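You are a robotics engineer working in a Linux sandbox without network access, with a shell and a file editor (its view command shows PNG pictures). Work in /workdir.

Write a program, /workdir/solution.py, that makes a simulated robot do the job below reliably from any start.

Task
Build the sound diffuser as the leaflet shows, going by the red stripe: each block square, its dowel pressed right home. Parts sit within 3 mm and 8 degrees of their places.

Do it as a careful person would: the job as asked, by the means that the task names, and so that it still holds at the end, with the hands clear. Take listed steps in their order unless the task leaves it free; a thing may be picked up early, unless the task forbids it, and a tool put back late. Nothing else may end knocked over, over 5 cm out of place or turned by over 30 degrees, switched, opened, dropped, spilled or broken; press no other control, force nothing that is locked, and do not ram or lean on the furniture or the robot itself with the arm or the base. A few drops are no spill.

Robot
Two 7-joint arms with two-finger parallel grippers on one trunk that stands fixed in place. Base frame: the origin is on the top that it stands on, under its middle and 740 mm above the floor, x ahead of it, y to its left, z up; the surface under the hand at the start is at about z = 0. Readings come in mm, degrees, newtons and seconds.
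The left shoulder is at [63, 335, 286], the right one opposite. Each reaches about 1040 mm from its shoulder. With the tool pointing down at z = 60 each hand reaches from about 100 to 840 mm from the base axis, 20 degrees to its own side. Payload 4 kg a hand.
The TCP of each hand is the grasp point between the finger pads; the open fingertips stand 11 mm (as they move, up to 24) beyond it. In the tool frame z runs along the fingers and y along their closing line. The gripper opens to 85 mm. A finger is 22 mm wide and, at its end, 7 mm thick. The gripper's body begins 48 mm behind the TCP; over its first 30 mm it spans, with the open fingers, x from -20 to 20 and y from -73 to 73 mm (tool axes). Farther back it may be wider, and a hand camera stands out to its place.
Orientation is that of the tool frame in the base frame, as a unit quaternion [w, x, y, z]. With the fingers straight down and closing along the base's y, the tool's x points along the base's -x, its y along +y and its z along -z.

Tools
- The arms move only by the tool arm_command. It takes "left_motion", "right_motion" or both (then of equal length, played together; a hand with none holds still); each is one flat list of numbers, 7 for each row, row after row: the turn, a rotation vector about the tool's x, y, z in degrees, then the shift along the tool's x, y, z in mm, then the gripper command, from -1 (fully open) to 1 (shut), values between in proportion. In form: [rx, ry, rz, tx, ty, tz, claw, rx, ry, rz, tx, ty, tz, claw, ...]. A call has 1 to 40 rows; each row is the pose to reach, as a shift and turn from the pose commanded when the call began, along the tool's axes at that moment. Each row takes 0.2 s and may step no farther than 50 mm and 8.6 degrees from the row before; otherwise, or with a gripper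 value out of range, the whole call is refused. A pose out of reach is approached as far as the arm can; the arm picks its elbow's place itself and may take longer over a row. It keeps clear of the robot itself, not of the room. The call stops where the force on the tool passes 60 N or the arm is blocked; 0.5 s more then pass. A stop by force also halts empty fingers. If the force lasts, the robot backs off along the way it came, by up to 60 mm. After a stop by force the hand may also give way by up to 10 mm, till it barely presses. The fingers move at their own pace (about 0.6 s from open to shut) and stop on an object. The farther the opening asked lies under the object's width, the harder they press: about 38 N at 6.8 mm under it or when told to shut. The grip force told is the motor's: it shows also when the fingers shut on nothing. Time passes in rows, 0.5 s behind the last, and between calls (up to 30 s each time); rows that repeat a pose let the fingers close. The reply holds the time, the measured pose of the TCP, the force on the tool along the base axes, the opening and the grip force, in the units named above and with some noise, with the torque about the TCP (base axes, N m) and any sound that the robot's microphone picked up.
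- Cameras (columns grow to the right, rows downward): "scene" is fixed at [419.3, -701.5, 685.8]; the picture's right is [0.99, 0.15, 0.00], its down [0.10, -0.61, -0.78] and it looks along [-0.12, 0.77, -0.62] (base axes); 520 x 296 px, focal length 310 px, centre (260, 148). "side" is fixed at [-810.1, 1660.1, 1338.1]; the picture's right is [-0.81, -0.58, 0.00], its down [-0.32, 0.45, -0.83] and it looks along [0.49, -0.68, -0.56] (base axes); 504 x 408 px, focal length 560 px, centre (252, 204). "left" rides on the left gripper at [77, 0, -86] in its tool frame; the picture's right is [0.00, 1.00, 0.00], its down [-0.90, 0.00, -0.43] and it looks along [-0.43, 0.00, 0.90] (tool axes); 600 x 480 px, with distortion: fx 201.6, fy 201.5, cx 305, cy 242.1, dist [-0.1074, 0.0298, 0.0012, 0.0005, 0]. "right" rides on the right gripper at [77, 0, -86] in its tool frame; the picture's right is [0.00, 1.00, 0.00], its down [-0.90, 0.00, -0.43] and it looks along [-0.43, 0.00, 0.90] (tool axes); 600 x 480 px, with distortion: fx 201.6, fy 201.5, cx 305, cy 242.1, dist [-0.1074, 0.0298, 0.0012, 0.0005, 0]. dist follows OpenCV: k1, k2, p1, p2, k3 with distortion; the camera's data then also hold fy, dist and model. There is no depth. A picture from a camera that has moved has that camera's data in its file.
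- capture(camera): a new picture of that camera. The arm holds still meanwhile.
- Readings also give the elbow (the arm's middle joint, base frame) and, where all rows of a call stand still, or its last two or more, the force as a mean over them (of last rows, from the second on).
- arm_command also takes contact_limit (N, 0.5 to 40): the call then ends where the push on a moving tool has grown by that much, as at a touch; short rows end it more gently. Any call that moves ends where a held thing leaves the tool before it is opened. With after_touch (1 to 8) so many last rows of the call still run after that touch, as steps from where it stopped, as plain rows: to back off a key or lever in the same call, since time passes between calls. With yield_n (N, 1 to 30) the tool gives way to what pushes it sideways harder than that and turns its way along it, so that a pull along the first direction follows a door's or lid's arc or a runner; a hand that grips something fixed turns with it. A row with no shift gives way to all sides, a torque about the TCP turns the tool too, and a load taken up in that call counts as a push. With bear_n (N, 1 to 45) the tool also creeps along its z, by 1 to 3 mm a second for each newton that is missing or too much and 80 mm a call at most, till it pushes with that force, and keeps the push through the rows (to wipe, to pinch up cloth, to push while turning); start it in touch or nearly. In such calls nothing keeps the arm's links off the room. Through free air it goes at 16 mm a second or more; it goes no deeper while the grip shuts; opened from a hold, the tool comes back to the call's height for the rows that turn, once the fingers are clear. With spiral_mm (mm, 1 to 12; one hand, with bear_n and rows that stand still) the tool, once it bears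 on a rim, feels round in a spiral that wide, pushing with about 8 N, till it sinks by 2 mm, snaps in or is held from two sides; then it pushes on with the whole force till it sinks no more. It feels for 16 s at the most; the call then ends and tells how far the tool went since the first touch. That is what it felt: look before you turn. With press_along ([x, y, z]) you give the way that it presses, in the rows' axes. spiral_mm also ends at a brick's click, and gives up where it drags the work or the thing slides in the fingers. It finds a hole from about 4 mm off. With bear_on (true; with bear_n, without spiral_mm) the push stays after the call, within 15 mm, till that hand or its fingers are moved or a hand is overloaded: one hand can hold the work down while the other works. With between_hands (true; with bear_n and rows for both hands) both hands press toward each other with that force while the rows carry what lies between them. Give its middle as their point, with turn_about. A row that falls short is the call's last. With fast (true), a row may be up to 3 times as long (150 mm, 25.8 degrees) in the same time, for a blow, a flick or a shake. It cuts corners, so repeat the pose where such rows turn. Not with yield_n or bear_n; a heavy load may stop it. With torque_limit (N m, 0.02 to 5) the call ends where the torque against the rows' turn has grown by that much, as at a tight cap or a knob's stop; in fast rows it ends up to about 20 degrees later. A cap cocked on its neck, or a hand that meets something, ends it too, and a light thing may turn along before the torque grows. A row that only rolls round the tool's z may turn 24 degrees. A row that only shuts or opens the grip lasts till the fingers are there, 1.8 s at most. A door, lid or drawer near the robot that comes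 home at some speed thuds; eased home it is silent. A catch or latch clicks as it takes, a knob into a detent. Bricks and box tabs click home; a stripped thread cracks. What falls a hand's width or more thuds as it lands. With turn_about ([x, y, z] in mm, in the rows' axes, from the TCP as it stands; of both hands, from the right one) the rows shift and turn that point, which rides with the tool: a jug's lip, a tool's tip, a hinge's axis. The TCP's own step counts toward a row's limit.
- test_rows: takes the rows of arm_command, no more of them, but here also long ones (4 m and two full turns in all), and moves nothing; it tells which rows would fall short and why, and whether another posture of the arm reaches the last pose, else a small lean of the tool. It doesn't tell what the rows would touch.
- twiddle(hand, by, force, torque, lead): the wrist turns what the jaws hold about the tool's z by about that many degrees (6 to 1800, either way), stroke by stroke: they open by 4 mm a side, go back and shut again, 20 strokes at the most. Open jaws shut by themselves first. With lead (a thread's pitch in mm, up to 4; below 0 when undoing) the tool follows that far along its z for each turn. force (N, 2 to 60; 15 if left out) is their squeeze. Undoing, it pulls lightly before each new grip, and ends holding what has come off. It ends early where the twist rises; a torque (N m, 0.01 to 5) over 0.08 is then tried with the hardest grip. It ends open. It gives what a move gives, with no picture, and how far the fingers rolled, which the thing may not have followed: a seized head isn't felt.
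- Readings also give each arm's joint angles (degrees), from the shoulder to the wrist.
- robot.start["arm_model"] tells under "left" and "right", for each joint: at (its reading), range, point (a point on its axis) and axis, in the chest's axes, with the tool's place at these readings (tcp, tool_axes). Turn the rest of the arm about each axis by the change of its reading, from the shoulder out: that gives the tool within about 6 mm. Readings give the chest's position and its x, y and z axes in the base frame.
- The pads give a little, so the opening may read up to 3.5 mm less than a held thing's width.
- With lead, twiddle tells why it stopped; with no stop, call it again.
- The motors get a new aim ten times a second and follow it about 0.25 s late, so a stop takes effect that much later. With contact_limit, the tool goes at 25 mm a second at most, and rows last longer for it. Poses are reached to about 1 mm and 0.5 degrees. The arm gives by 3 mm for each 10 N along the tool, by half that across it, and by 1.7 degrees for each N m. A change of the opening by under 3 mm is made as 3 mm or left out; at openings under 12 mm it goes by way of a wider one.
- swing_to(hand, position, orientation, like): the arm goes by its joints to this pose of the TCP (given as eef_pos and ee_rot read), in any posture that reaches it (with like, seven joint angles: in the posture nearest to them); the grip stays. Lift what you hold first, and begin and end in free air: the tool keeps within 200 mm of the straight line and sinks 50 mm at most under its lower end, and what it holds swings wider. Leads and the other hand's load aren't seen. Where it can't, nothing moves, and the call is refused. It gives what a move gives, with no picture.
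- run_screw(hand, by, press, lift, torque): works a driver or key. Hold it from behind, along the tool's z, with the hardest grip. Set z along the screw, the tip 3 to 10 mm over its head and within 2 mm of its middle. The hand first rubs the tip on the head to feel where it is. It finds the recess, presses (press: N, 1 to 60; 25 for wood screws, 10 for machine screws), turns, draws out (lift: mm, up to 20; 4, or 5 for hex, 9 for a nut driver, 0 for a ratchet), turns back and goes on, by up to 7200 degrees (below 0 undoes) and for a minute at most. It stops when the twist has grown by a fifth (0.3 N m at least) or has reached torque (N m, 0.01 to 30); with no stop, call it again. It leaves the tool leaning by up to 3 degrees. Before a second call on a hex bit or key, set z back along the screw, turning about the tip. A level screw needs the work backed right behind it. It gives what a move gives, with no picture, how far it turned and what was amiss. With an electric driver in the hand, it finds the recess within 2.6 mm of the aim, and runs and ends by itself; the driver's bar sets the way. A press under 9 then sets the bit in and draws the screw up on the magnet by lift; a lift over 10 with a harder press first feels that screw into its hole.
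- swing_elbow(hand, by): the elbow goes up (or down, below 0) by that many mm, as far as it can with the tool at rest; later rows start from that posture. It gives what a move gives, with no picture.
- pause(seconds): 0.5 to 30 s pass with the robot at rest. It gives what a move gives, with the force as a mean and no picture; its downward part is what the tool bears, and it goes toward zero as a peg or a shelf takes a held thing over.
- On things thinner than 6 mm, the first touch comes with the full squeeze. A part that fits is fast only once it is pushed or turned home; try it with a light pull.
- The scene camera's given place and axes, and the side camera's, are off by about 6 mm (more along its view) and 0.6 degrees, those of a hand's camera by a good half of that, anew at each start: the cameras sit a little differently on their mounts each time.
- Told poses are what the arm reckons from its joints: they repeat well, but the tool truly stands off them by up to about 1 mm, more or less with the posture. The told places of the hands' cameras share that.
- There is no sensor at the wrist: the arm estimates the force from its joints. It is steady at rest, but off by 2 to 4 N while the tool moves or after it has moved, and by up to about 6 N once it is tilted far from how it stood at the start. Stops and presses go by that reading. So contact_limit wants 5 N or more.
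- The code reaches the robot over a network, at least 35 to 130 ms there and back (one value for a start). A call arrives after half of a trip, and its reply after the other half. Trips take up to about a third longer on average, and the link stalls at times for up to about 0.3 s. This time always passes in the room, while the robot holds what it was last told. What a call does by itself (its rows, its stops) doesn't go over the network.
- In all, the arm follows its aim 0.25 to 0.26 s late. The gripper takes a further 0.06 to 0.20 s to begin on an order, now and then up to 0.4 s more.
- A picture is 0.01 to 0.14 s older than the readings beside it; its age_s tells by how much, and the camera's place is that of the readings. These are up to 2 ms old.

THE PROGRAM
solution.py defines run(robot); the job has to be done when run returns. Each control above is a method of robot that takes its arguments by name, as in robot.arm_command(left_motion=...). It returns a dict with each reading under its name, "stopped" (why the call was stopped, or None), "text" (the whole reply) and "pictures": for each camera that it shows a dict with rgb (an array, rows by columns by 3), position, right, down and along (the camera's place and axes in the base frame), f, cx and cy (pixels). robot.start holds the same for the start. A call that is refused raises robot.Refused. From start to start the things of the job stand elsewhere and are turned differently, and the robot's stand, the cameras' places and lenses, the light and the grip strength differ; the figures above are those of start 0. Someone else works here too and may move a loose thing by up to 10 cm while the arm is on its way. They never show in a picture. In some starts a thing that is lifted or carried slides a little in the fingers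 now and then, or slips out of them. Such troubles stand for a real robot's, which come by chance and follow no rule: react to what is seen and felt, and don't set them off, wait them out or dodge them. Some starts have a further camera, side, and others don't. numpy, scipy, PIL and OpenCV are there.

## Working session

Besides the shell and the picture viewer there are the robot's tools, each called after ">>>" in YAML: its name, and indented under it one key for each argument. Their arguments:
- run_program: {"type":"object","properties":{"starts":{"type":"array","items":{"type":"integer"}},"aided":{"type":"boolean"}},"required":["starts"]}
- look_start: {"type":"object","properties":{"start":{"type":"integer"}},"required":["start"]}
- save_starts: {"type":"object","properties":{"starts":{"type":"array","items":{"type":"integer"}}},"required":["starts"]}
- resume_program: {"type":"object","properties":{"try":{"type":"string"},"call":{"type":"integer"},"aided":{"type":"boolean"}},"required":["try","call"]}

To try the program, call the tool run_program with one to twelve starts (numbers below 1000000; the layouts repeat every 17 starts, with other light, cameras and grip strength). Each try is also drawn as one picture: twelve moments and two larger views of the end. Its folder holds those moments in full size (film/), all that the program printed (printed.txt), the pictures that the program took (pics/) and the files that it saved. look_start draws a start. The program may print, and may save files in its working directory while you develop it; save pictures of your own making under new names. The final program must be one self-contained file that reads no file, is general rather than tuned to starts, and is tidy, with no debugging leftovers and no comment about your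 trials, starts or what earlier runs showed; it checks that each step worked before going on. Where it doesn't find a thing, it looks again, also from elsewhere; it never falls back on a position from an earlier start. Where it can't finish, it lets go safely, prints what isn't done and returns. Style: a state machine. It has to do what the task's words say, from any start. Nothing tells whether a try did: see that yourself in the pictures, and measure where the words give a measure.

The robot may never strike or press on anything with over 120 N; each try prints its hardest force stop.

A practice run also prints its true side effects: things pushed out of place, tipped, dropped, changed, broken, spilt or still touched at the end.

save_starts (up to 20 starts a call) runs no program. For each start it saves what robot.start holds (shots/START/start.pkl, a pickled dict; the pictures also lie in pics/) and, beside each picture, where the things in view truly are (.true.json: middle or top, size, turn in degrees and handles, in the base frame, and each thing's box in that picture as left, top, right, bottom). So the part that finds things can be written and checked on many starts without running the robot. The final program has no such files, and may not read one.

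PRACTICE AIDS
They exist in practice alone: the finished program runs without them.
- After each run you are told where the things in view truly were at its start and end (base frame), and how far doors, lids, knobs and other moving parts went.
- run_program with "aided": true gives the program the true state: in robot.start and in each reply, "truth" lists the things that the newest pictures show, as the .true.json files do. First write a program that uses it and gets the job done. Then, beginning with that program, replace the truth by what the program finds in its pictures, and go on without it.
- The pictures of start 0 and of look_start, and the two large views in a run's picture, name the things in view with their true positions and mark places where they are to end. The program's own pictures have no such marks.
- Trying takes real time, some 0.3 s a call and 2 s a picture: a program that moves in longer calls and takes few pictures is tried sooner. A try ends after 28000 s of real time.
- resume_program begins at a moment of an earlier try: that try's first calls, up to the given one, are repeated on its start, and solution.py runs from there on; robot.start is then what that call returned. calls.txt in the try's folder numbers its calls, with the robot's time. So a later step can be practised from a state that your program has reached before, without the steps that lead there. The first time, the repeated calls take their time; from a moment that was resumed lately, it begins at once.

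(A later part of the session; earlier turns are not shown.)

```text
    long [375.0, 370.0, 59.0] [ 1.7  1.8 -1.1] tilt 0.5/0 dyaw -0.3 fit 0.75 dowel 4.0 n 6
    long [411.0, 75.0, 20.0] [4.7 0.2 0.4] tilt 91.0/90 dyaw 0.0 fit 0.61 dowel 2.9 n 6
    tall [375.0, 470.0, 74.0] [ 1.7  3.1 -1.8] tilt 0.7/0 dyaw -0.7 fit 0.63 dowel 3.0 n 6
    tall [393.0, -136.0, 74.0] [0.4 0.2 0.4] tilt 0.3/0 dyaw 2.0 fit 0.57 dowel 3.2 n 6
== 006_start7 rough [ 2.  1. 10.] 1.0 l [1.3 0.3 0.3] 0.11/4 r [ 0.7  1.3 -0.4] 0.14/5 leaf [-0.1  1.4  0. ] -0.2 10 [0.7 0.3 3.3]
    short [65.0, 180.0, 22.0] [ 0.4  0.4 -1.5] tilt 12.3/0 dyaw 1.5 fit 0.61 dowel 0.2 n 3
    short [205.0, -506.0, 20.0] [ 0.   1.3 -2. ] tilt 89.1/90 dyaw 0.0 fit 0.60 dowel 2.2 n 5
    medium [290.0, -380.0, 44.0] [ 0.8  0.6 -1.2] tilt 1.0/0 dyaw 1.2 fit 0.61 dowel 4.4 n 6
    long [353.0, -3.0, 34.0] [ 0.8  1.  -3.5] tilt 84.3/78 dyaw 0.0 fit 0.58 dowel 1.7 n 6
== 006_start8 rough [-1.  4. 10.] -1.0 l [ 0.1  0.8 -0.1] 0.1/4 r [-1.   0.5 -0.1] 0.1/5 leaf [-1.7  0.5 -0. ] 0.2 10 [0.9 0.4 2.9]
    short [66.0, 184.0, 22.0] [-1.5  1.5 -4. ] tilt 12.3/0 dyaw -0.5 fit 0.82 dowel 0.4 n 2
    short [116.0, -421.0, 22.0] [-2.  -0.1 -1.5] tilt 1.1/0 dyaw -0.1 fit 0.57 dowel 1.0 n 4
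    medium [290.0, -380.0, 44.0] [-0.6  0.2 -0.8] tilt 0.6/0 dyaw 0.4 fit 0.58 dowel 4.0 n 6
    tall [375.0, -430.0, 74.0] [-0.6 -0.1 -0.8] tilt 1.0/0 dyaw 2.1 fit 0.67 dowel 3.9 n 6
    tall [371.0, 178.0, 74.0] [ 0.1  0.9 -0.9] tilt 0.4/0 dyaw 0.4 fit 0.52 dowel 2.5 n 6
== 006_start9 rough [-1.  1. 10.] 1.0 l [ 0.3 -0.2  0.3] 0.13/4 r [-0.6 -0.2 -0.2] 0.09/5 leaf [-1.  -0.1 -0. ] 0.4 10 [0.8 0.4 2.7]
    short [52.0, 157.0, 22.0] [-3.4  0.7 -6.3] tilt 0.8/0 dyaw 0.2 fit 0.72 dowel 0.2 n 2
    medium [291.0, -391.0, 44.0] [ 0.  -0.9 -0.6] tilt 1.1/0 dyaw 1.6 fit 0.69 dowel 4.1 n 6
    long [290.0, 120.0, 59.0] [ 0.3  0.3 -1.1] tilt 0.2/0 dyaw -0.8 fit 0.69 dowel 3.1 n 6
    long [379.0, -346.0, 59.0] [-0.  -0.6 -0.5] tilt 0.6/0 dyaw 0.1 fit 0.66 dowel 3.2 n 6
    long [375.0, 70.0, 59.0] [ 0.6  0.1 -0.9] tilt 0.3/0 dyaw -0.4 fit 0.63 dowel 2.5 n 6
    tall [375.0, 170.0, 74.0] [ 0.7  0.7 -1.3] tilt 0.4/0 dyaw 0.5 fit 0.62 dowel 2.7 n 6
    tall [513.0, -371.0, 22.0] [-0.3  0.7 -1.2] tilt 90.3/90 dyaw 0.0 fit 0.56 dowel 0.9 n 3
== 006_start10 rough [-1.  1. 10.] 0.0 l [-1.5 -1.  -0.1] 0.18/4 r [-0.1 -1.2  0.2] 0.11/5 leaf [-1.8 -1.8 -0. ] -0.1 10 [0.7 0.3 2.7]
    short [104.0, -491.0, 22.0] [-1.2 -1.2 -1.1] tilt 0.9/0 dyaw -1.1 fit 0.73 dowel 0.7 n 4
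    short [70.0, 149.0, 22.0] [-1.  -0.3 -0.4] tilt 1.9/0 dyaw -0.6 fit 0.52 dowel 0.9 n 5
    medium [290.0, -380.0, 44.0] [-0.6 -1.3 -1. ] tilt 0.8/0 dyaw -0.1 fit 0.56 dowel 4.0 n 6
    long [375.0, -330.0, 59.0] [-0.1 -1.2 -0.9] tilt 0.3/0 dyaw 0.0 fit 0.58 dowel 4.1 n 6
    tall [371.0, 153.0, 74.0] [-0.9 -1.3 -0.8] tilt 0.7/0 dyaw -0.0 fit 0.69 dowel 2.5 n 4
    tall [469.0, -532.0, 20.0] [ 0.7 -1.8 -1.5] tilt 90.4/90 dyaw 0.0 fit 0.54 dowel 1.6 n 6
== 006_start11 rough [-1. -2. 10.] -1.0 l [-2.2 -0.8  0.1] 0.11/4 r [-0.3 -0.6 -0.8] 0.21/6 leaf [-1.9 -0.9 -0. ] 0.1 10 [0.8 0.3 2.3]
    short [119.0, -467.0, 22.0] [ 0.1  0.2 -1.1] tilt 0.6/0 dyaw 0.2 fit 0.81 dowel 0.4 n 3
    medium [290.0, -380.0, 44.0] [ 0.2 -0.3 -1.3] tilt 0.2/0 dyaw 0.0 fit 0.67 dowel 4.4 n 6
    long [290.0, 120.0, 59.0] [-0.9 -0.4  0.1] tilt 0.0/0 dyaw -0.7 fit 0.62 dowel 3.1 n 6
    tall [501.0, 177.0, 20.0] [-1.  -1.2  0.1] tilt 90.2/90 dyaw 0.0 fit 0.59 dowel 1.8 n 6
    tall [501.0, 177.0, 20.0] [235.2 609.6  56.2] tilt 133.6/90 dyaw 0.0 fit 0.58 dowel 0.1 n 2
== 006_start12 rough [ 2. -1. 10.] 1.0 l [-0.1 -1.   0.1] 0.08/4 r [ 0.9  0.1 -0.2] 0.23/5 leaf [-0.9 -0.6 -0. ] 0.5 10 [0.7 0.3 2.7]
    short [176.0, 301.0, 28.0] [-0.  -0.7 -0.4] tilt 0.3/0 dyaw 0.2 fit 0.68 dowel 1.4 n 5
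    short [186.0, -413.0, 20.0] [ 0.9 -1.3 -1.3] tilt 88.2/90 dyaw 0.0 fit 0.58 dowel 1.7 n 4
    medium [290.0, -280.0, 44.0] [ 0.5 -0.3 -0.6] tilt 0.5/0 dyaw 1.2 fit 0.63 dowel 3.6 n 6
    long [361.0, 147.0, 59.0] [ 0.6 -1.1 -0.9] tilt 0.7/0 dyaw -0.4 fit 0.68 dowel 3.1 n 6
    tall [499.0, -316.0, 20.0] [ 1.5 -0.5 -1.8] tilt 90.9/90 dyaw 0.0 fit 0.70 dowel 1.1 n 4
    tall [500.0, 253.0, 20.0] [ 0.7 -1.5 -0.5] tilt 90.3/90 dyaw 0.0 fit 0.61 dowel 1.3 n 6
== 006_start13 rough [-3.  2. 10.] 1.0 l [-1.   0.1 -0.5] 0.24/5 r [-1.2 -1.2  0. ] 0.13/4 leaf [-1.7 -0.1 -0. ] 0.2 9 [0.8 0.4 2.7]
    short [190.0, 382.0, 21.0] [-1.   0.5 -1.2] tilt 31.3/32 dyaw 0.0 fit 0.83 dowel 0.5 n 4
    short [94.0, -236.0, 22.0] [-2.1 -1.1 -1.5] tilt 0.6/0 dyaw -1.0 fit 0.63 dowel 0.9 n 3
    medium [188.0, 232.0, 44.0] [-0.8  1.5 -1.9] tilt 0.7/0 dyaw -0.3 fit 0.82 dowel 3.9 n 6
    long [469.0, 208.0, 22.0] [-0.5  0.1 -2. ] tilt 90.1/90 dyaw 0.0 fit 0.54 dowel 2.1 n 6
    tall [476.0, 350.0, 20.0] [ 0.1  1.2 -1.4] tilt 90.5/90 dyaw 0.0 fit 0.56 dowel 1.6 n 6
== 006_start14 rough [ 4. -2. 10.] -1.0 l [ 0.4 -0.1  0.4] 0.11/4 r [0.7 0.2 0.2] 0.19/5 leaf [-0.6 -0.  -0. ] -0.3 10 [0.8 0.3 2.3]
    short [168.0, 322.0, 19.0] [-0.6 -0.  -0.1] tilt 43.2/42 dyaw 0.0 fit 0.77 dowel 1.0 n 4
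    medium [282.0, -280.0, 44.0] [ 0.7  0.1 -0.4] tilt 0.2/0 dyaw 0.4 fit 0.69 dowel 5.0 n 6
    tall [366.0, 410.0, 27.0] [ 0.2  1.  -0.7] tilt 83.1/83 dyaw 0.0 fit 0.52 dowel 2.4 n 6
    tall [344.0, -452.0, 20.0] [ 0.3  0.6 -0.1] tilt 90.9/90 dyaw 0.0 fit 0.47 dowel 2.9 n 6
== 006_start15 rough [ 1.  3. 10.] 2.0 l [ 0.3 -0.4 -0.2] 0.11/3 r [1.5 0.4 0.1] 0.24/5 leaf [-0.  -0.3 -0. ] 0.2 10 [0.7 0.4 3.2]
    short [63.0, 179.0, 22.0] [-0.2 -0.  -1.6] tilt 1.2/0 dyaw -0.0 fit 0.64 dowel 0.4 n 3
    short [108.0, -432.0, 22.0] [-0.   1.2 -0.6] tilt 1.2/0 dyaw -0.2 fit 0.58 dowel 1.1 n 6
    medium [290.0, -380.0, 44.0] [ 0.9 -0.  -0.9] tilt 0.4/0 dyaw 0.1 fit 0.66 dowel 3.3 n 6
    long [375.0, 70.0, 59.0] [ 0.6 -0.  -0.4] tilt 0.4/0 dyaw 1.0 fit 0.65 dowel 2.2 n 5
    long [375.0, -330.0, 59.0] [ 1.1  0.2 -0.6] tilt 0.1/0 dyaw 0.2 fit 0.56 dowel 3.5 n 6
    tall [303.0, 294.0, 26.0] [0.2 0.7 0.5] tilt 82.8/84 dyaw 0.0 fit 0.57 dowel 2.3 n 6
    tall [344.0, -559.0, 20.0] [0.  1.2 0.9] tilt 91.4/90 dyaw 0.0 fit 0.47 dowel 1.4 n 4
```

```bash
cd /workdir && ls && wc -l src/*.py && cat src/a_head.py src/b_geometry.py src/c_arm.py
```

```text
collect_tail.py
data.py
layouts.pkl
lib0.py
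m1.py
m2.py
m3.py
m4.py
mlib.py
mont.py
pics
probe_head.py
runs
shots
solution.py
src
start0
summ.py
t_vis.py
v
   42 src/a_head.py
  127 src/b_geometry.py
  119 src/c_arm.py
  266 src/d_view.py
  350 src/e_things.py
  904 total
"""Builds the sound diffuser: ten dowelled blocks go into a drilled backing, shortest first.

The hand cameras find the backing, the leaflet and every block in whatever way it lies. A planner
picks a hand and a grip with which the block can be both lifted and set upright into its hole; a
block that allows no such grip is first laid down elsewhere. `Builder` is the state machine.

Units are mm, degrees and newtons. A pose is a 4 x 4 matrix in the base frame unless it says
otherwise, and most helpers take whole stacks of them.
"""
import itertools
from dataclasses import dataclass, field

import cv2
import numpy as np
from scipy import ndimage
from scipy.optimize import least_squares
from scipy.spatial.transform import Rotation

# ---------------------------------------------------------------------------------- the kit

HEIGHT = {"short": 30.0, "medium": 60.0, "long": 90.0, "tall": 120.0}  # in the leaflet's order
WIDTH = 40.0
DOWEL_LENGTH = 13.0
DOWEL_RADIUS = 4.0

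# The leaflet's view from above, with the red stripe below the last row.
LEAFLET_PLAN = ((None, "long", "tall", "short"),
                ("medium", "short", "medium", "long"),
                ("short", "tall", "long", None))
PLAN = {(column, 2 - row): kind for row, kinds in enumerate(LEAFLET_PLAN)
        for column, kind in enumerate(kinds) if kind}

# The backing's frame lies in the middle of its top face, with the stripe toward -y.
PITCH = 42.0
HOLES = {cell: np.array([(cell[0] - 1.5) * PITCH, (cell[1] - 1) * PITCH, 0.0]) for cell in PLAN}
BACKING_HALF = np.array([104.0, 87.0, 10.0])
STRIPE_Y, STRIPE_HALF = -77.0, (50.0, 6.0)
BOARD_TOP = 20.0  # of the backing and of the racks

# The leaflet's frame lies on the table under the middle of its lower edge, with y to its back.
LEAFLET_HALF_WIDTH, LEAFLET_SLOPE, LEAFLET_LEAN, LEAFLET_DEPTH = 210.0, 306.0, 30.0, 196.0

# ---------------------------------------------------------------------------------- geometry

CORNERS = np.array(list(itertools.product((-1.0, 1.0), repeat=3)))
UP = np.array([0.0, 0.0, 1.0])
DOWN = np.diag([-1.0, 1.0, -1.0, 1.0])  # the tool pointing down, its camera toward the robot


def shift(x=0.0, y=0.0, z=0.0):
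    offset = np.stack(np.broadcast_arrays(x, y, z), -1)
    pose = np.tile(np.eye(4), offset.shape[:-1] + (1, 1))
    pose[..., :3, 3] = offset
    return pose


def turn(axis, angle):
    angle = np.radians(angle)
    i, j = {"x": (1, 2), "y": (2, 0), "z": (0, 1)}[axis]
    pose = np.tile(np.eye(4), np.shape(angle) + (1, 1))
    pose[..., i, i] = pose[..., j, j] = np.cos(angle)
    pose[..., j, i] = np.sin(angle)
    pose[..., i, j] = -np.sin(angle)
    return pose


def from_vector(vector):
    """The pose of a shift (first three numbers) and a rotation vector (last three)."""
    vector = np.array(vector, float)
    pose = shift(*np.moveaxis(vector[..., :3], -1, 0))
    turns = Rotation.from_rotvec(vector[..., 3:].reshape(-1, 3), degrees=True).as_matrix()
    pose[..., :3, :3] = turns.reshape(vector.shape[:-1] + (3, 3))
    return pose


def to_vector(pose):
    return np.r_[pose[:3, 3], Rotation.from_matrix(pose[:3, :3]).as_rotvec(degrees=True)]


def inverse(pose):
    return np.linalg.inv(pose)


def place_of(pose):
    return pose[..., :3, 3]


def yaw_of(pose):
    return np.degrees(np.arctan2(pose[..., 1, 0], pose[..., 0, 0]))


def apply(pose, points):
    return points @ np.swapaxes(pose[..., :3, :3], -1, -2) + pose[..., None, :3, 3]


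def length(vectors):
    return np.sqrt((np.asarray(vectors) ** 2).sum(-1))


def unit(vectors):
    return vectors / np.maximum(length(vectors), 1e-9)[..., None]


def line_between(start, end, step_mm, step_degrees=8.0):
    """Poses along the straight way from start (left out) to end."""
    change = to_vector(inverse(start) @ end)
    count = int(max(length(change[:3]) / step_mm, length(change[3:]) / step_degrees)) + 1
    return start @ from_vector(np.arange(1, count + 1)[:, None] / count * change)


@dataclass
class Boxes:
    poses: np.ndarray = field(default_factory=lambda: np.zeros((0, 4, 4)))
    halves: np.ndarray = field(default_factory=lambda: np.zeros((0, 3)))

    @classmethod
    def spanning(cls, *spans):
        """Boxes from their (x0, x1, y0, y1, z0, z1)."""
        spans = np.array(spans, float).reshape(-1, 3, 2)
        return cls(shift(*spans.mean(-1).T), np.ptp(spans, axis=-1) / 2)

    def __add__(self, other):
        return Boxes(np.concatenate([self.poses, other.poses]),
                     np.concatenate([self.halves, other.halves]))

    def __getitem__(self, chosen):
        return Boxes(self.poses[chosen], self.halves[chosen])

    def at(self, pose):
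        return Boxes(pose @ self.poses, self.halves)

    def grown(self, margin):
        return Boxes(self.poses, self.halves + margin)

    def corners(self):
        return apply(self.poses, CORNERS * self.halves[:, None])

    def distances(self, points):
        """From each box (rows) to each point (columns); zero inside."""
        outside = np.abs(apply(inverse(self.poses), points)) - self.halves[:, None]
        return length(np.maximum(outside, 0.0))

    def hide(self, eye, points):
        """Whether a box lies between the eye and each point."""
        into = inverse(self.poses)
        start = apply(into, eye[None])
        ray = apply(into, points) - start
        ray[np.abs(ray) < 1e-9] = 1e-9
        low, high = (-self.halves[:, None] - start) / ray, (self.halves[:, None] - start) / ray
        enters, leaves = np.minimum(low, high).max(-1), np.maximum(low, high).min(-1)
        return ((enters < leaves) & (enters < 1.0) & (leaves > 0.0)).any(0)


def box_gaps(poses_a, halves_a, poses_b, halves_b):
    """The widest gap along a separating axis, for pairs of boxes; below zero they overlap."""
    axes = np.swapaxes(poses_a[:, :3, :3], 1, 2)
    rot = axes @ poses_b[:, :3, :3]
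    offset = axes @ (place_of(poses_b) - place_of(poses_a))[..., None]
    size, a, b = np.abs(rot), halves_a[:, :, None], halves_b[:, None, :]
    faces_a = np.abs(offset[..., 0]) - halves_a - (size * b).sum(2)
    faces_b = np.abs((rot * offset).sum(1)) - halves_b - (size * a).sum(1)
    j, k = [1, 2, 0], [2, 0, 1]
    edges = (np.abs(offset[:, k] * rot[:, j] - offset[:, j] * rot[:, k])
             - a[:, j] * size[:, k] - a[:, k] * size[:, j]
             - b[..., j] * size[..., k] - b[..., k] * size[..., j])
    edges = np.where(size < 0.999, edges / np.sqrt(np.maximum(1 - rot ** 2, 1e-6)), -np.inf)
    return np.maximum(np.maximum(faces_a, faces_b).max(1), edges.max((1, 2)))


# ---------------------------------------------------------------------------------- the robot

FULL_OPENING = 85.0
FINGER_HALF_WIDTH, PAD_LENGTH = 11.0, 38.0
FINGER_BOXES = 9  # so many of the hand's boxes make up its fingers and palm
LINK_RADIUS = 55.0
MAST = (Boxes.spanning((-55, 55, -55, 55, 0, 55), (-95, 82, -28, 28, 55, 115))
        + Boxes.spanning((-18, 18, -18, 18, 0, 900)).at(shift(8, 0, 110) @ turn("y", -13)))


def fingertip(opening):
    """How far the fingertips stand beyond the TCP: they swing forward as they shut."""
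    return -32.4 + np.sqrt(57.15 ** 2 - (opening / 2 - 5.4) ** 2)


def hand_boxes(opening):
    """The gripper with its camera and the last link, in the tool's frame."""
    pad, tip, side = opening / 2, fingertip(opening), FINGER_HALF_WIDTH
    spans = []
    for s in (-1, 1):
        spans += [(-side, side, s * pad, s * (pad + 7), tip - 6, tip),
                  (-side, side, s * pad, s * (pad + 13), tip - PAD_LENGTH, tip - 5),
                  (-15, 15, s * (pad + 1), s * (pad + 31), tip - 54, tip - PAD_LENGTH),
                  (-20, 20, s * (pad + 1), s * (58 + 0.38 * pad), -92, tip - 52)]
    return Boxes.spanning(*spans, (-20, 20, -43, 43, -96, -48), (-38, 38, -38, 38, -260, -96),
                          (-54, -20, -18, 18, -120, -80), (36, 98, -23, 23, -124, -78),
                          (30, 74, -46, 46, -172, -140))


class Kinematics:
    """One arm: shoulder, elbow and wrist, with roll and pitch joints taking turns."""

    ELBOW_ROLLS = np.array([0.0, 35.0, -35.0, 70.0, -70.0])
    LIMIT_MARGIN = np.array([8.0, 8.0, 8.0, 2.0, 6.0, 3.0, 6.0])

    def __init__(self, model, chest):
        self.limits = np.array(model["range"], float)
        self.points = apply(chest, np.array(model["point"], float))
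        self.axes = unit(np.array(model["axis"], float) @ chest[:3, :3].T)
        tool = shift(*model["tcp"])
        tool[:3, :3] = Rotation.from_matrix(np.array(model["tool_axes"]).T).as_matrix()
        self.tool = chest @ tool
        tool, points, axes = self.chain(-np.array([model["at"]], float))
        self.tool, self.points, self.axes = tool[0], points[0], axes[0]  # at zero angles
        self.signs = np.sign(self.axes.sum(1))
        self.shoulder = np.r_[self.points[0, :2], self.points[1, 2]]
        self.upper_arm, self.forearm = np.diff(self.points[[1, 3, 5], 2])
        self.wrist_length = self.tool[2, 3] - self.points[5, 2]
        self.column = np.linspace(self.shoulder * [1, 1, 0], self.shoulder, 10)

    def chain(self, joints):
        """The tool's pose and the joints' points and axes, for rows of joint angles."""
        pose = np.tile(np.eye(4), (len(joints), 1, 1))
        points, axes = [], []
        for point, axis, angles in zip(self.points, self.axes, joints.T):
            points.append(pose[:, :3, :3] @ point + place_of(pose))
            axes.append(pose[:, :3, :3] @ axis)
            about = from_vector(angles[:, None] * np.r_[0, 0, 0, axis])
            pose = pose @ shift(*point) @ about @ shift(*-point)
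        return pose @ self.tool, np.stack(points, 1), np.stack(axes, 1)

    def follow(self, joints, goals, steps=3):
        """Joint angles for nearby poses by the least joint motion, as the arm follows rows."""
        for _ in range(steps):
            tool, points, axes = self.chain(joints)
            moves = np.concatenate([np.cross(axes, place_of(tool)[:, None] - points) / 1e3, axes], 2)
            twist = Rotation.from_matrix(goals[:, :3, :3] @ np.swapaxes(tool[:, :3, :3], 1, 2))
            error = np.c_[(place_of(goals) - place_of(tool)) / 1e3, twist.as_rotvec()]
            normal = np.swapaxes(moves, 1, 2) @ moves + 1e-5 * np.eye(6)
            joints = joints + np.degrees(moves @ np.linalg.solve(normal, error[..., None]))[..., 0]
        return joints

    def rough_postures(self, goals):
        """Several postures for each pose, leaving out the small offsets between the links."""
        wrist = place_of(goals) - self.wrist_length * goals[:, :3, 2] - self.shoulder
        x, y, z = wrist.T[..., None]
        roll = np.radians(self.ELBOW_ROLLS) + 0 * x
        bend = ((x * x + y * y + z * z - self.upper_arm ** 2 - self.forearm ** 2)
                / (2 * self.upper_arm * self.forearm))
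        elbow = np.arccos(np.clip(bend, -1, 1)) + 0 * roll
        out, along = self.forearm * np.sin(elbow), self.upper_arm + self.forearm * np.cos(elbow)
        ahead, aside = out * np.cos(roll), out * np.sin(roll)
        reach_squared = x * x + y * y - aside ** 2
        reach = np.sqrt(np.maximum(reach_squared, 0))
        pitch = np.arctan2(reach, z) - np.arctan2(ahead, along)
        arm = np.degrees([np.arctan2(y, x) - np.arctan2(aside, reach), pitch, roll, elbow])
        forearm = turn("z", arm[0]) @ turn("y", arm[1]) @ turn("z", arm[2]) @ turn("y", arm[3])
        rest = (np.swapaxes(forearm, -1, -2)[..., :3, :3]
                @ (goals[:, None, :3, :3] @ self.tool[:3, :3].T))
        postures = []
        for s in (1, -1):
            hand = np.degrees([np.arctan2(s * rest[..., 1, 2], s * rest[..., 0, 2]),
                               s * np.arccos(np.clip(rest[..., 2, 2], -1, 1)),
                               np.arctan2(s * rest[..., 2, 1], -s * rest[..., 2, 0])])
            joints = (np.moveaxis(np.r_[arm, hand], 0, -1) * self.signs + 180) % 360 - 180
            joints[(np.abs(bend) > 0.96) | (reach_squared < 0)] = np.nan
            postures.append(joints)
        return np.concatenate(postures, 1)

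    def room(self, joints):
        """Degrees left to the nearest joint limit, beyond a margin; not a number if out of reach."""
        free = np.minimum(joints - self.limits[:, 0], self.limits[:, 1] - joints)
        return (free - self.LIMIT_MARGIN).min(-1)

    def strain(self, joints):
        """How much a posture is to be avoided: the elbow swung out or a joint near its limit."""
        room = self.room(joints)
        strain = (np.abs(joints[..., 2]) / 40 + np.maximum(12 - room, 0) / 4
                  + np.maximum(35 - joints[..., 3], 0) / 10 + (joints[..., 5] < -20))
        return np.where(room > 0, strain, np.inf)

    def body(self, joints):
        """The tool's poses and the middles of balls that cover upper arm and forearm."""
        tool, points, _ = self.chain(joints)
        upper = np.linspace(points[:, 1], points[:, 3], 8, axis=1)[:, 1:]
        fore = np.linspace(points[:, 3], points[:, 5], 7, axis=1)[:, 1:]
        return tool, np.concatenate([upper, fore], 1)
```

```bash
cd /workdir && cat src/d_view.py
```

```text
# ---------------------------------------------------------------------------------- pictures

NOMINAL_MOUNT = shift(77, 0, -86) @ turn("y", -25.57) @ turn("z", 90)  # the camera on the tool
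HIDDEN, OTHER, PALE, WOOD, RED, YELLOW, TEAL, ORANGE, BROWN = range(9)
COLOUR = {"short": YELLOW, "medium": TEAL, "long": ORANGE, "tall": BROWN}


def classify(rgb):
    """A colour label for each pixel, by the ratios between its channels."""
    red, green, blue = np.moveaxis(np.log(rgb + 4), -1, 0)
    warm, yellow = red - green, green - blue
    rules = [(RED, warm - yellow > 0.5),
             (TEAL, (warm < -0.16) & (yellow < 0.3)),
             (YELLOW, (yellow > 0.42) & (yellow > warm + 0.27) & (warm > -0.1)),
             (ORANGE, (warm + 0.3 * red > 2.0) & (warm > yellow - 0.15)
              & ((warm > yellow + 0.05) | (warm > 0.6))),
             (BROWN, (warm > 0.17) & (warm > yellow + 0.03) & (red < 5.3)),
             (WOOD, (yellow > 0.17) & (warm + yellow > 0.3)),
             (PALE, green > 3.8)]
    return np.select([rule for _, rule in rules], [label for label, _ in rules],
                     OTHER).astype(np.uint8)


def sample(image, pixels):
    """The image's values at fractional pixels."""
    flat = pixels.reshape(-1, pixels.shape[-2], 2).astype(np.float32)
    parts = [cv2.remap(image, flat[i:i + 30000], None, cv2.INTER_LINEAR,
                       borderMode=cv2.BORDER_REPLICATE) for i in range(0, len(flat), 30000)]
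    return np.concatenate(parts).reshape(pixels.shape[:-1] + image.shape[2:])


@dataclass
class Mount:
    """How far a hand's camera truly sits from where it is told to be."""
    error: np.ndarray = field(default_factory=lambda: np.eye(4))
    calibrated: bool = False


class View:
    """One picture of a hand's camera."""

    def __init__(self, picture, mount, opening):
        self.mount, self.lens = mount, picture
        self.told_pose = shift(*picture["position"])
        axes = np.array([picture["right"], picture["down"], picture["along"]]).T
        self.told_pose[:3, :3] = Rotation.from_matrix(axes).as_matrix()
        self.tool = self.told_pose @ inverse(NOMINAL_MOUNT)
        self.rgb = cv2.GaussianBlur(np.asarray(picture["rgb"], np.float32), (0, 0), 0.7)
        self.size = np.array(self.rgb.shape[1::-1])
        self.labels = classify(self.rgb)
        fingers = self.covered_by(hand_boxes(opening)[:FINGER_BOXES].at(self.tool))
        self.labels[fingers] = HIDDEN
        self.labels[[0, -1]] = self.labels[:, [0, -1]] = HIDDEN

    @property
    def pose(self):
        return self.told_pose @ self.mount.error

    @property
    def eye(self):
        return place_of(self.pose)

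    def project(self, points, pose=None):
        """Pixels (column, row) of points; those behind the camera fall far outside the picture."""
        pose, lens = self.pose if pose is None else pose, self.lens
        local = (points - place_of(pose)) @ pose[:3, :3]
        depth = np.maximum(local[..., 2], 0.35 * np.hypot(local[..., 0], local[..., 1]) + 1e-6)
        x, y = local[..., 0] / depth, local[..., 1] / depth
        k1, k2, p1, p2, k3 = lens.get("dist", np.zeros(5))
        rr = x * x + y * y
        radial = 1 + rr * (k1 + rr * (k2 + rr * k3))
        column = (x * radial + 2 * p1 * x * y + p2 * (rr + 2 * x * x)) * lens["f"]
        row = (y * radial + 2 * p2 * x * y + p1 * (rr + 2 * y * y)) * lens.get("fy", lens["f"])
        return np.stack([column + lens["cx"] - 0.5, row + lens["cy"] - 0.5], -1)

    def covered_by(self, boxes):
        """The pixels that the boxes cover."""
        mask = np.zeros(self.rgb.shape[:2], np.uint8)
        for corners in np.rint(self.project(boxes.corners())).astype(np.int32):
            cv2.fillConvexPoly(mask, cv2.convexHull(corners), 1)
        return mask > 0

    def label_at(self, points, labels=None):
        pixels = np.clip(np.rint(self.project(points)), 0, self.size - 1).astype(int)
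        return (self.labels if labels is None else labels)[pixels[..., 1], pixels[..., 0]]

    def shows(self, points, screens):
        """Whether each point is in the picture, clear of the fingers and of the given boxes."""
        toward_eye = points + 2.0 * unit(self.eye - points)
        return (self.label_at(points) != HIDDEN) & ~screens.hide(self.eye, toward_eye)


# ---------------------------------------------------------------------------------- edges

@dataclass
class Edges:
    """Short pieces of a body's edges: middle, half extent, and the normals of the two faces."""
    points: np.ndarray
    extents: np.ndarray
    faces: np.ndarray

    @classmethod
    def of_lines(cls, lines, spacing):
        """From (start, end, normal, other normal) for each straight edge."""
        rows = []
        for start, end, *faces in np.array(lines, float):
            inset = 3.0 * unit(end - start)
            count = max(int(length(end - start) / spacing), 1)
            half = (end - start - 2 * inset) / (2 * count)
            rows += [(start + inset + (2 * i + 1) * half, half, faces) for i in range(count)]
        return cls(*map(np.array, zip(*rows)))

    @classmethod
    def of_outline(cls, corners, normal, spacing):
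        return cls.of_lines([(a, b, normal, -normal)
                             for a, b in zip(corners, np.roll(corners, 1, 0))], spacing)

    @classmethod
    def of_box(cls, half, spacing):
        return cls.of_lines([(CORNERS[a] * half, CORNERS[b] * half, *faces)
                             for a, b, faces in zip(*BOX_EDGES.T, BOX_EDGE_FACES)], spacing)

    def __add__(self, other):
        return Edges(np.r_[self.points, other.points], np.r_[self.extents, other.extents],
                     np.r_[self.faces, other.faces])

    def __getitem__(self, chosen):
        return Edges(self.points[chosen], self.extents[chosen], self.faces[chosen])

    def at(self, pose):
        rot = pose[:3, :3].T
        return Edges(apply(pose, self.points), self.extents @ rot, self.faces @ rot)


def box_edges():
    """A box's edges as pairs of corners, with the faces to the left and right of each."""
    pairs, faces = [], []
    for a, b in itertools.combinations(range(8), 2):
        shared = CORNERS[a] == CORNERS[b]
        if shared.sum() == 2:
            left, right = np.diag(CORNERS[a])[shared]
            forward = np.cross(left, right) @ (CORNERS[b] - CORNERS[a]) > 0
            pairs.append((a, b) if forward else (b, a))
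            faces.append((left, right))
    return np.array(pairs), np.array(faces)


BOX_EDGES, BOX_EDGE_FACES = box_edges()


def rectangle(x0, x1, y0, y1):
    return np.array([(x0, y0, 0), (x1, y0, 0), (x1, y1, 0), (x0, y1, 0)], float)


@dataclass
class Marks:
    """Points of a body as found in a view; each counts along one direction of the picture."""
    view: View
    points: np.ndarray
    pixels: np.ndarray
    directions: np.ndarray

    def __len__(self):
        return len(self.points)

    def misses(self, pose, camera=None):
        seen_at = self.view.project(apply(pose, self.points), camera)
        return ((seen_at - self.pixels) * self.directions).sum(1)


def find_edges(view, edges, pose, screens, reach):
    """Looks for the visible edges within so many pixels of where the pose puts them."""
    placed = edges.at(pose)
    facing = (placed.faces * unit(view.eye - placed.points)[:, None]).sum(-1)
    sliver = ((facing > 0.01) & (facing < 0.1)).any(1)
    ends = view.project(placed.points[:, None] + [[-1], [1]] * placed.extents[:, None])
    along = (ends[:, 1] - ends[:, 0]) / 2
    keep = ((facing.max(1) > 0.1) & ~sliver & (length(along) > 0.5)
            & view.shows(placed.points, screens))
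    pixels, along = view.project(placed.points[keep]), along[keep]
    across = unit(along[:, ::-1] * [1, -1])
    if not keep.any():
        return Marks(view, edges.points[keep], pixels, across)
    steps = np.arange(-reach - 0.75, reach + 0.8, 0.25)
    lines = pixels[:, None] + np.linspace(-0.8, 0.8, 5)[:, None] * along[:, None]
    profile = sample(view.rgb, lines[:, :, None] + steps[:, None] * across[:, None, None]).mean(1)
    slope, steps = length(profile[:, 4:] - profile[:, :-4]), steps[2:-2]
    slope = ndimage.gaussian_filter1d(slope, 1.2, axis=1, mode="nearest")
    before, peak, after, steps = slope[:, :-2], slope[:, 1:-1], slope[:, 2:], steps[1:-1]
    merit = np.where((peak >= before) & (peak > after), peak * np.exp(-(steps / reach) ** 2), 0)
    best = np.arange(len(merit)), merit.argmax(1)
    bend = np.minimum(before[best] - 2 * peak[best] + after[best], -1e-6)
    offset = steps[best[1]] + 0.125 * (before[best] - after[best]) / bend
    found = merit[best] > 2.5
    trust = np.minimum(merit[best] / 10, 1.0)
    return Marks(view, edges.points[keep][found], (pixels + offset[:, None] * across)[found],
                 (trust[:, None] * across)[found])


def fit_pose(marks, pose, leeway, expected=None):
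    """The pose that best explains the marks; leeway is how far each of its six numbers may go."""
    expected = pose if expected is None else expected
    change = to_vector(inverse(expected) @ pose)
    marks = [m for m in marks if len(m)]
    for _ in range(6 if marks else 0):
        poses = expected @ from_vector(change + np.r_[np.zeros((1, 6)), 0.01 * np.eye(6)])
        misses = np.concatenate([((m.view.project(apply(poses, m.points)) - m.pixels)
                                  * m.directions).sum(-1) for m in marks], 1)
        slopes = (misses[1:] - misses[0]) / 0.01
        weights = 1 / (0.5 ** 2 + misses[0] ** 2)
        prior = 1 / np.square(leeway)
        change -= np.linalg.solve((slopes * weights) @ slopes.T + np.diag(prior),
                                  (slopes * weights) @ misses[0] + prior * change)
    return expected @ from_vector(change)


# ---------------------------------------------------------------------------------- the table

CELL = 4.0
MAP_X, MAP_Y = np.arange(-60, 740, CELL), np.arange(-820, 820, CELL)
MAP_POINTS = np.stack(np.meshgrid(MAP_X, MAP_Y, [0.0], indexing="ij"), -1)[:, :, 0]


def map_cells(points):
    cells = np.rint((points[..., :2] - [MAP_X[0], MAP_Y[0]]) / CELL).astype(int)
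    return tuple(np.moveaxis(np.clip(cells, 0, np.array(MAP_POINTS.shape[:2]) - 1), -1, 0))


class Overhead:
    """Several views laid onto level planes over the table."""

    def __init__(self, views):
        self.views, self.planes = views, {}

    def labels(self, height):
        if height not in self.planes:
            points = MAP_POINTS + height * UP
            self.planes[height] = np.array([view.label_at(points) for view in self.views])
        return self.planes[height]

    def share(self, height, colours):
        """For each cell, the share of the views that show one of the colours there."""
        labels = self.labels(height)
        seen = (labels != HIDDEN).sum(0) + 0.3
        return (np.isin(labels, colours).sum(0) / seen).astype(np.float32)

    def match(self, pattern, yaws):
        """The best place for a pattern of (points at one height, colours, weight), and its score."""
        border = 80
        layers = [(points, np.pad(cv2.blur(self.share(points[0, 2], colours), (2, 2)), border)
                   * np.float32(weight / len(points))) for points, colours, weight in pattern]
        best = -1.0, None
        for yaw in yaws:
            score = np.zeros(MAP_POINTS.shape[:2], np.float32)
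            for points, layer in layers:
                for i, j, _ in np.rint(apply(turn("z", yaw), points) / CELL + 0.5).astype(int) + border:
                    score += layer[i:i + len(MAP_X), j:j + len(MAP_Y)]
            if score.max() > best[0]:
                best = score.max(), shift(*MAP_POINTS.reshape(-1, 3)[score.argmax()]) @ turn("z", yaw)
        return best[1], best[0] / sum(weight for *_, weight in pattern)


def grid(xs, ys, z=0.0):
    return np.array(list(itertools.product(xs, ys, [z])), float)
```

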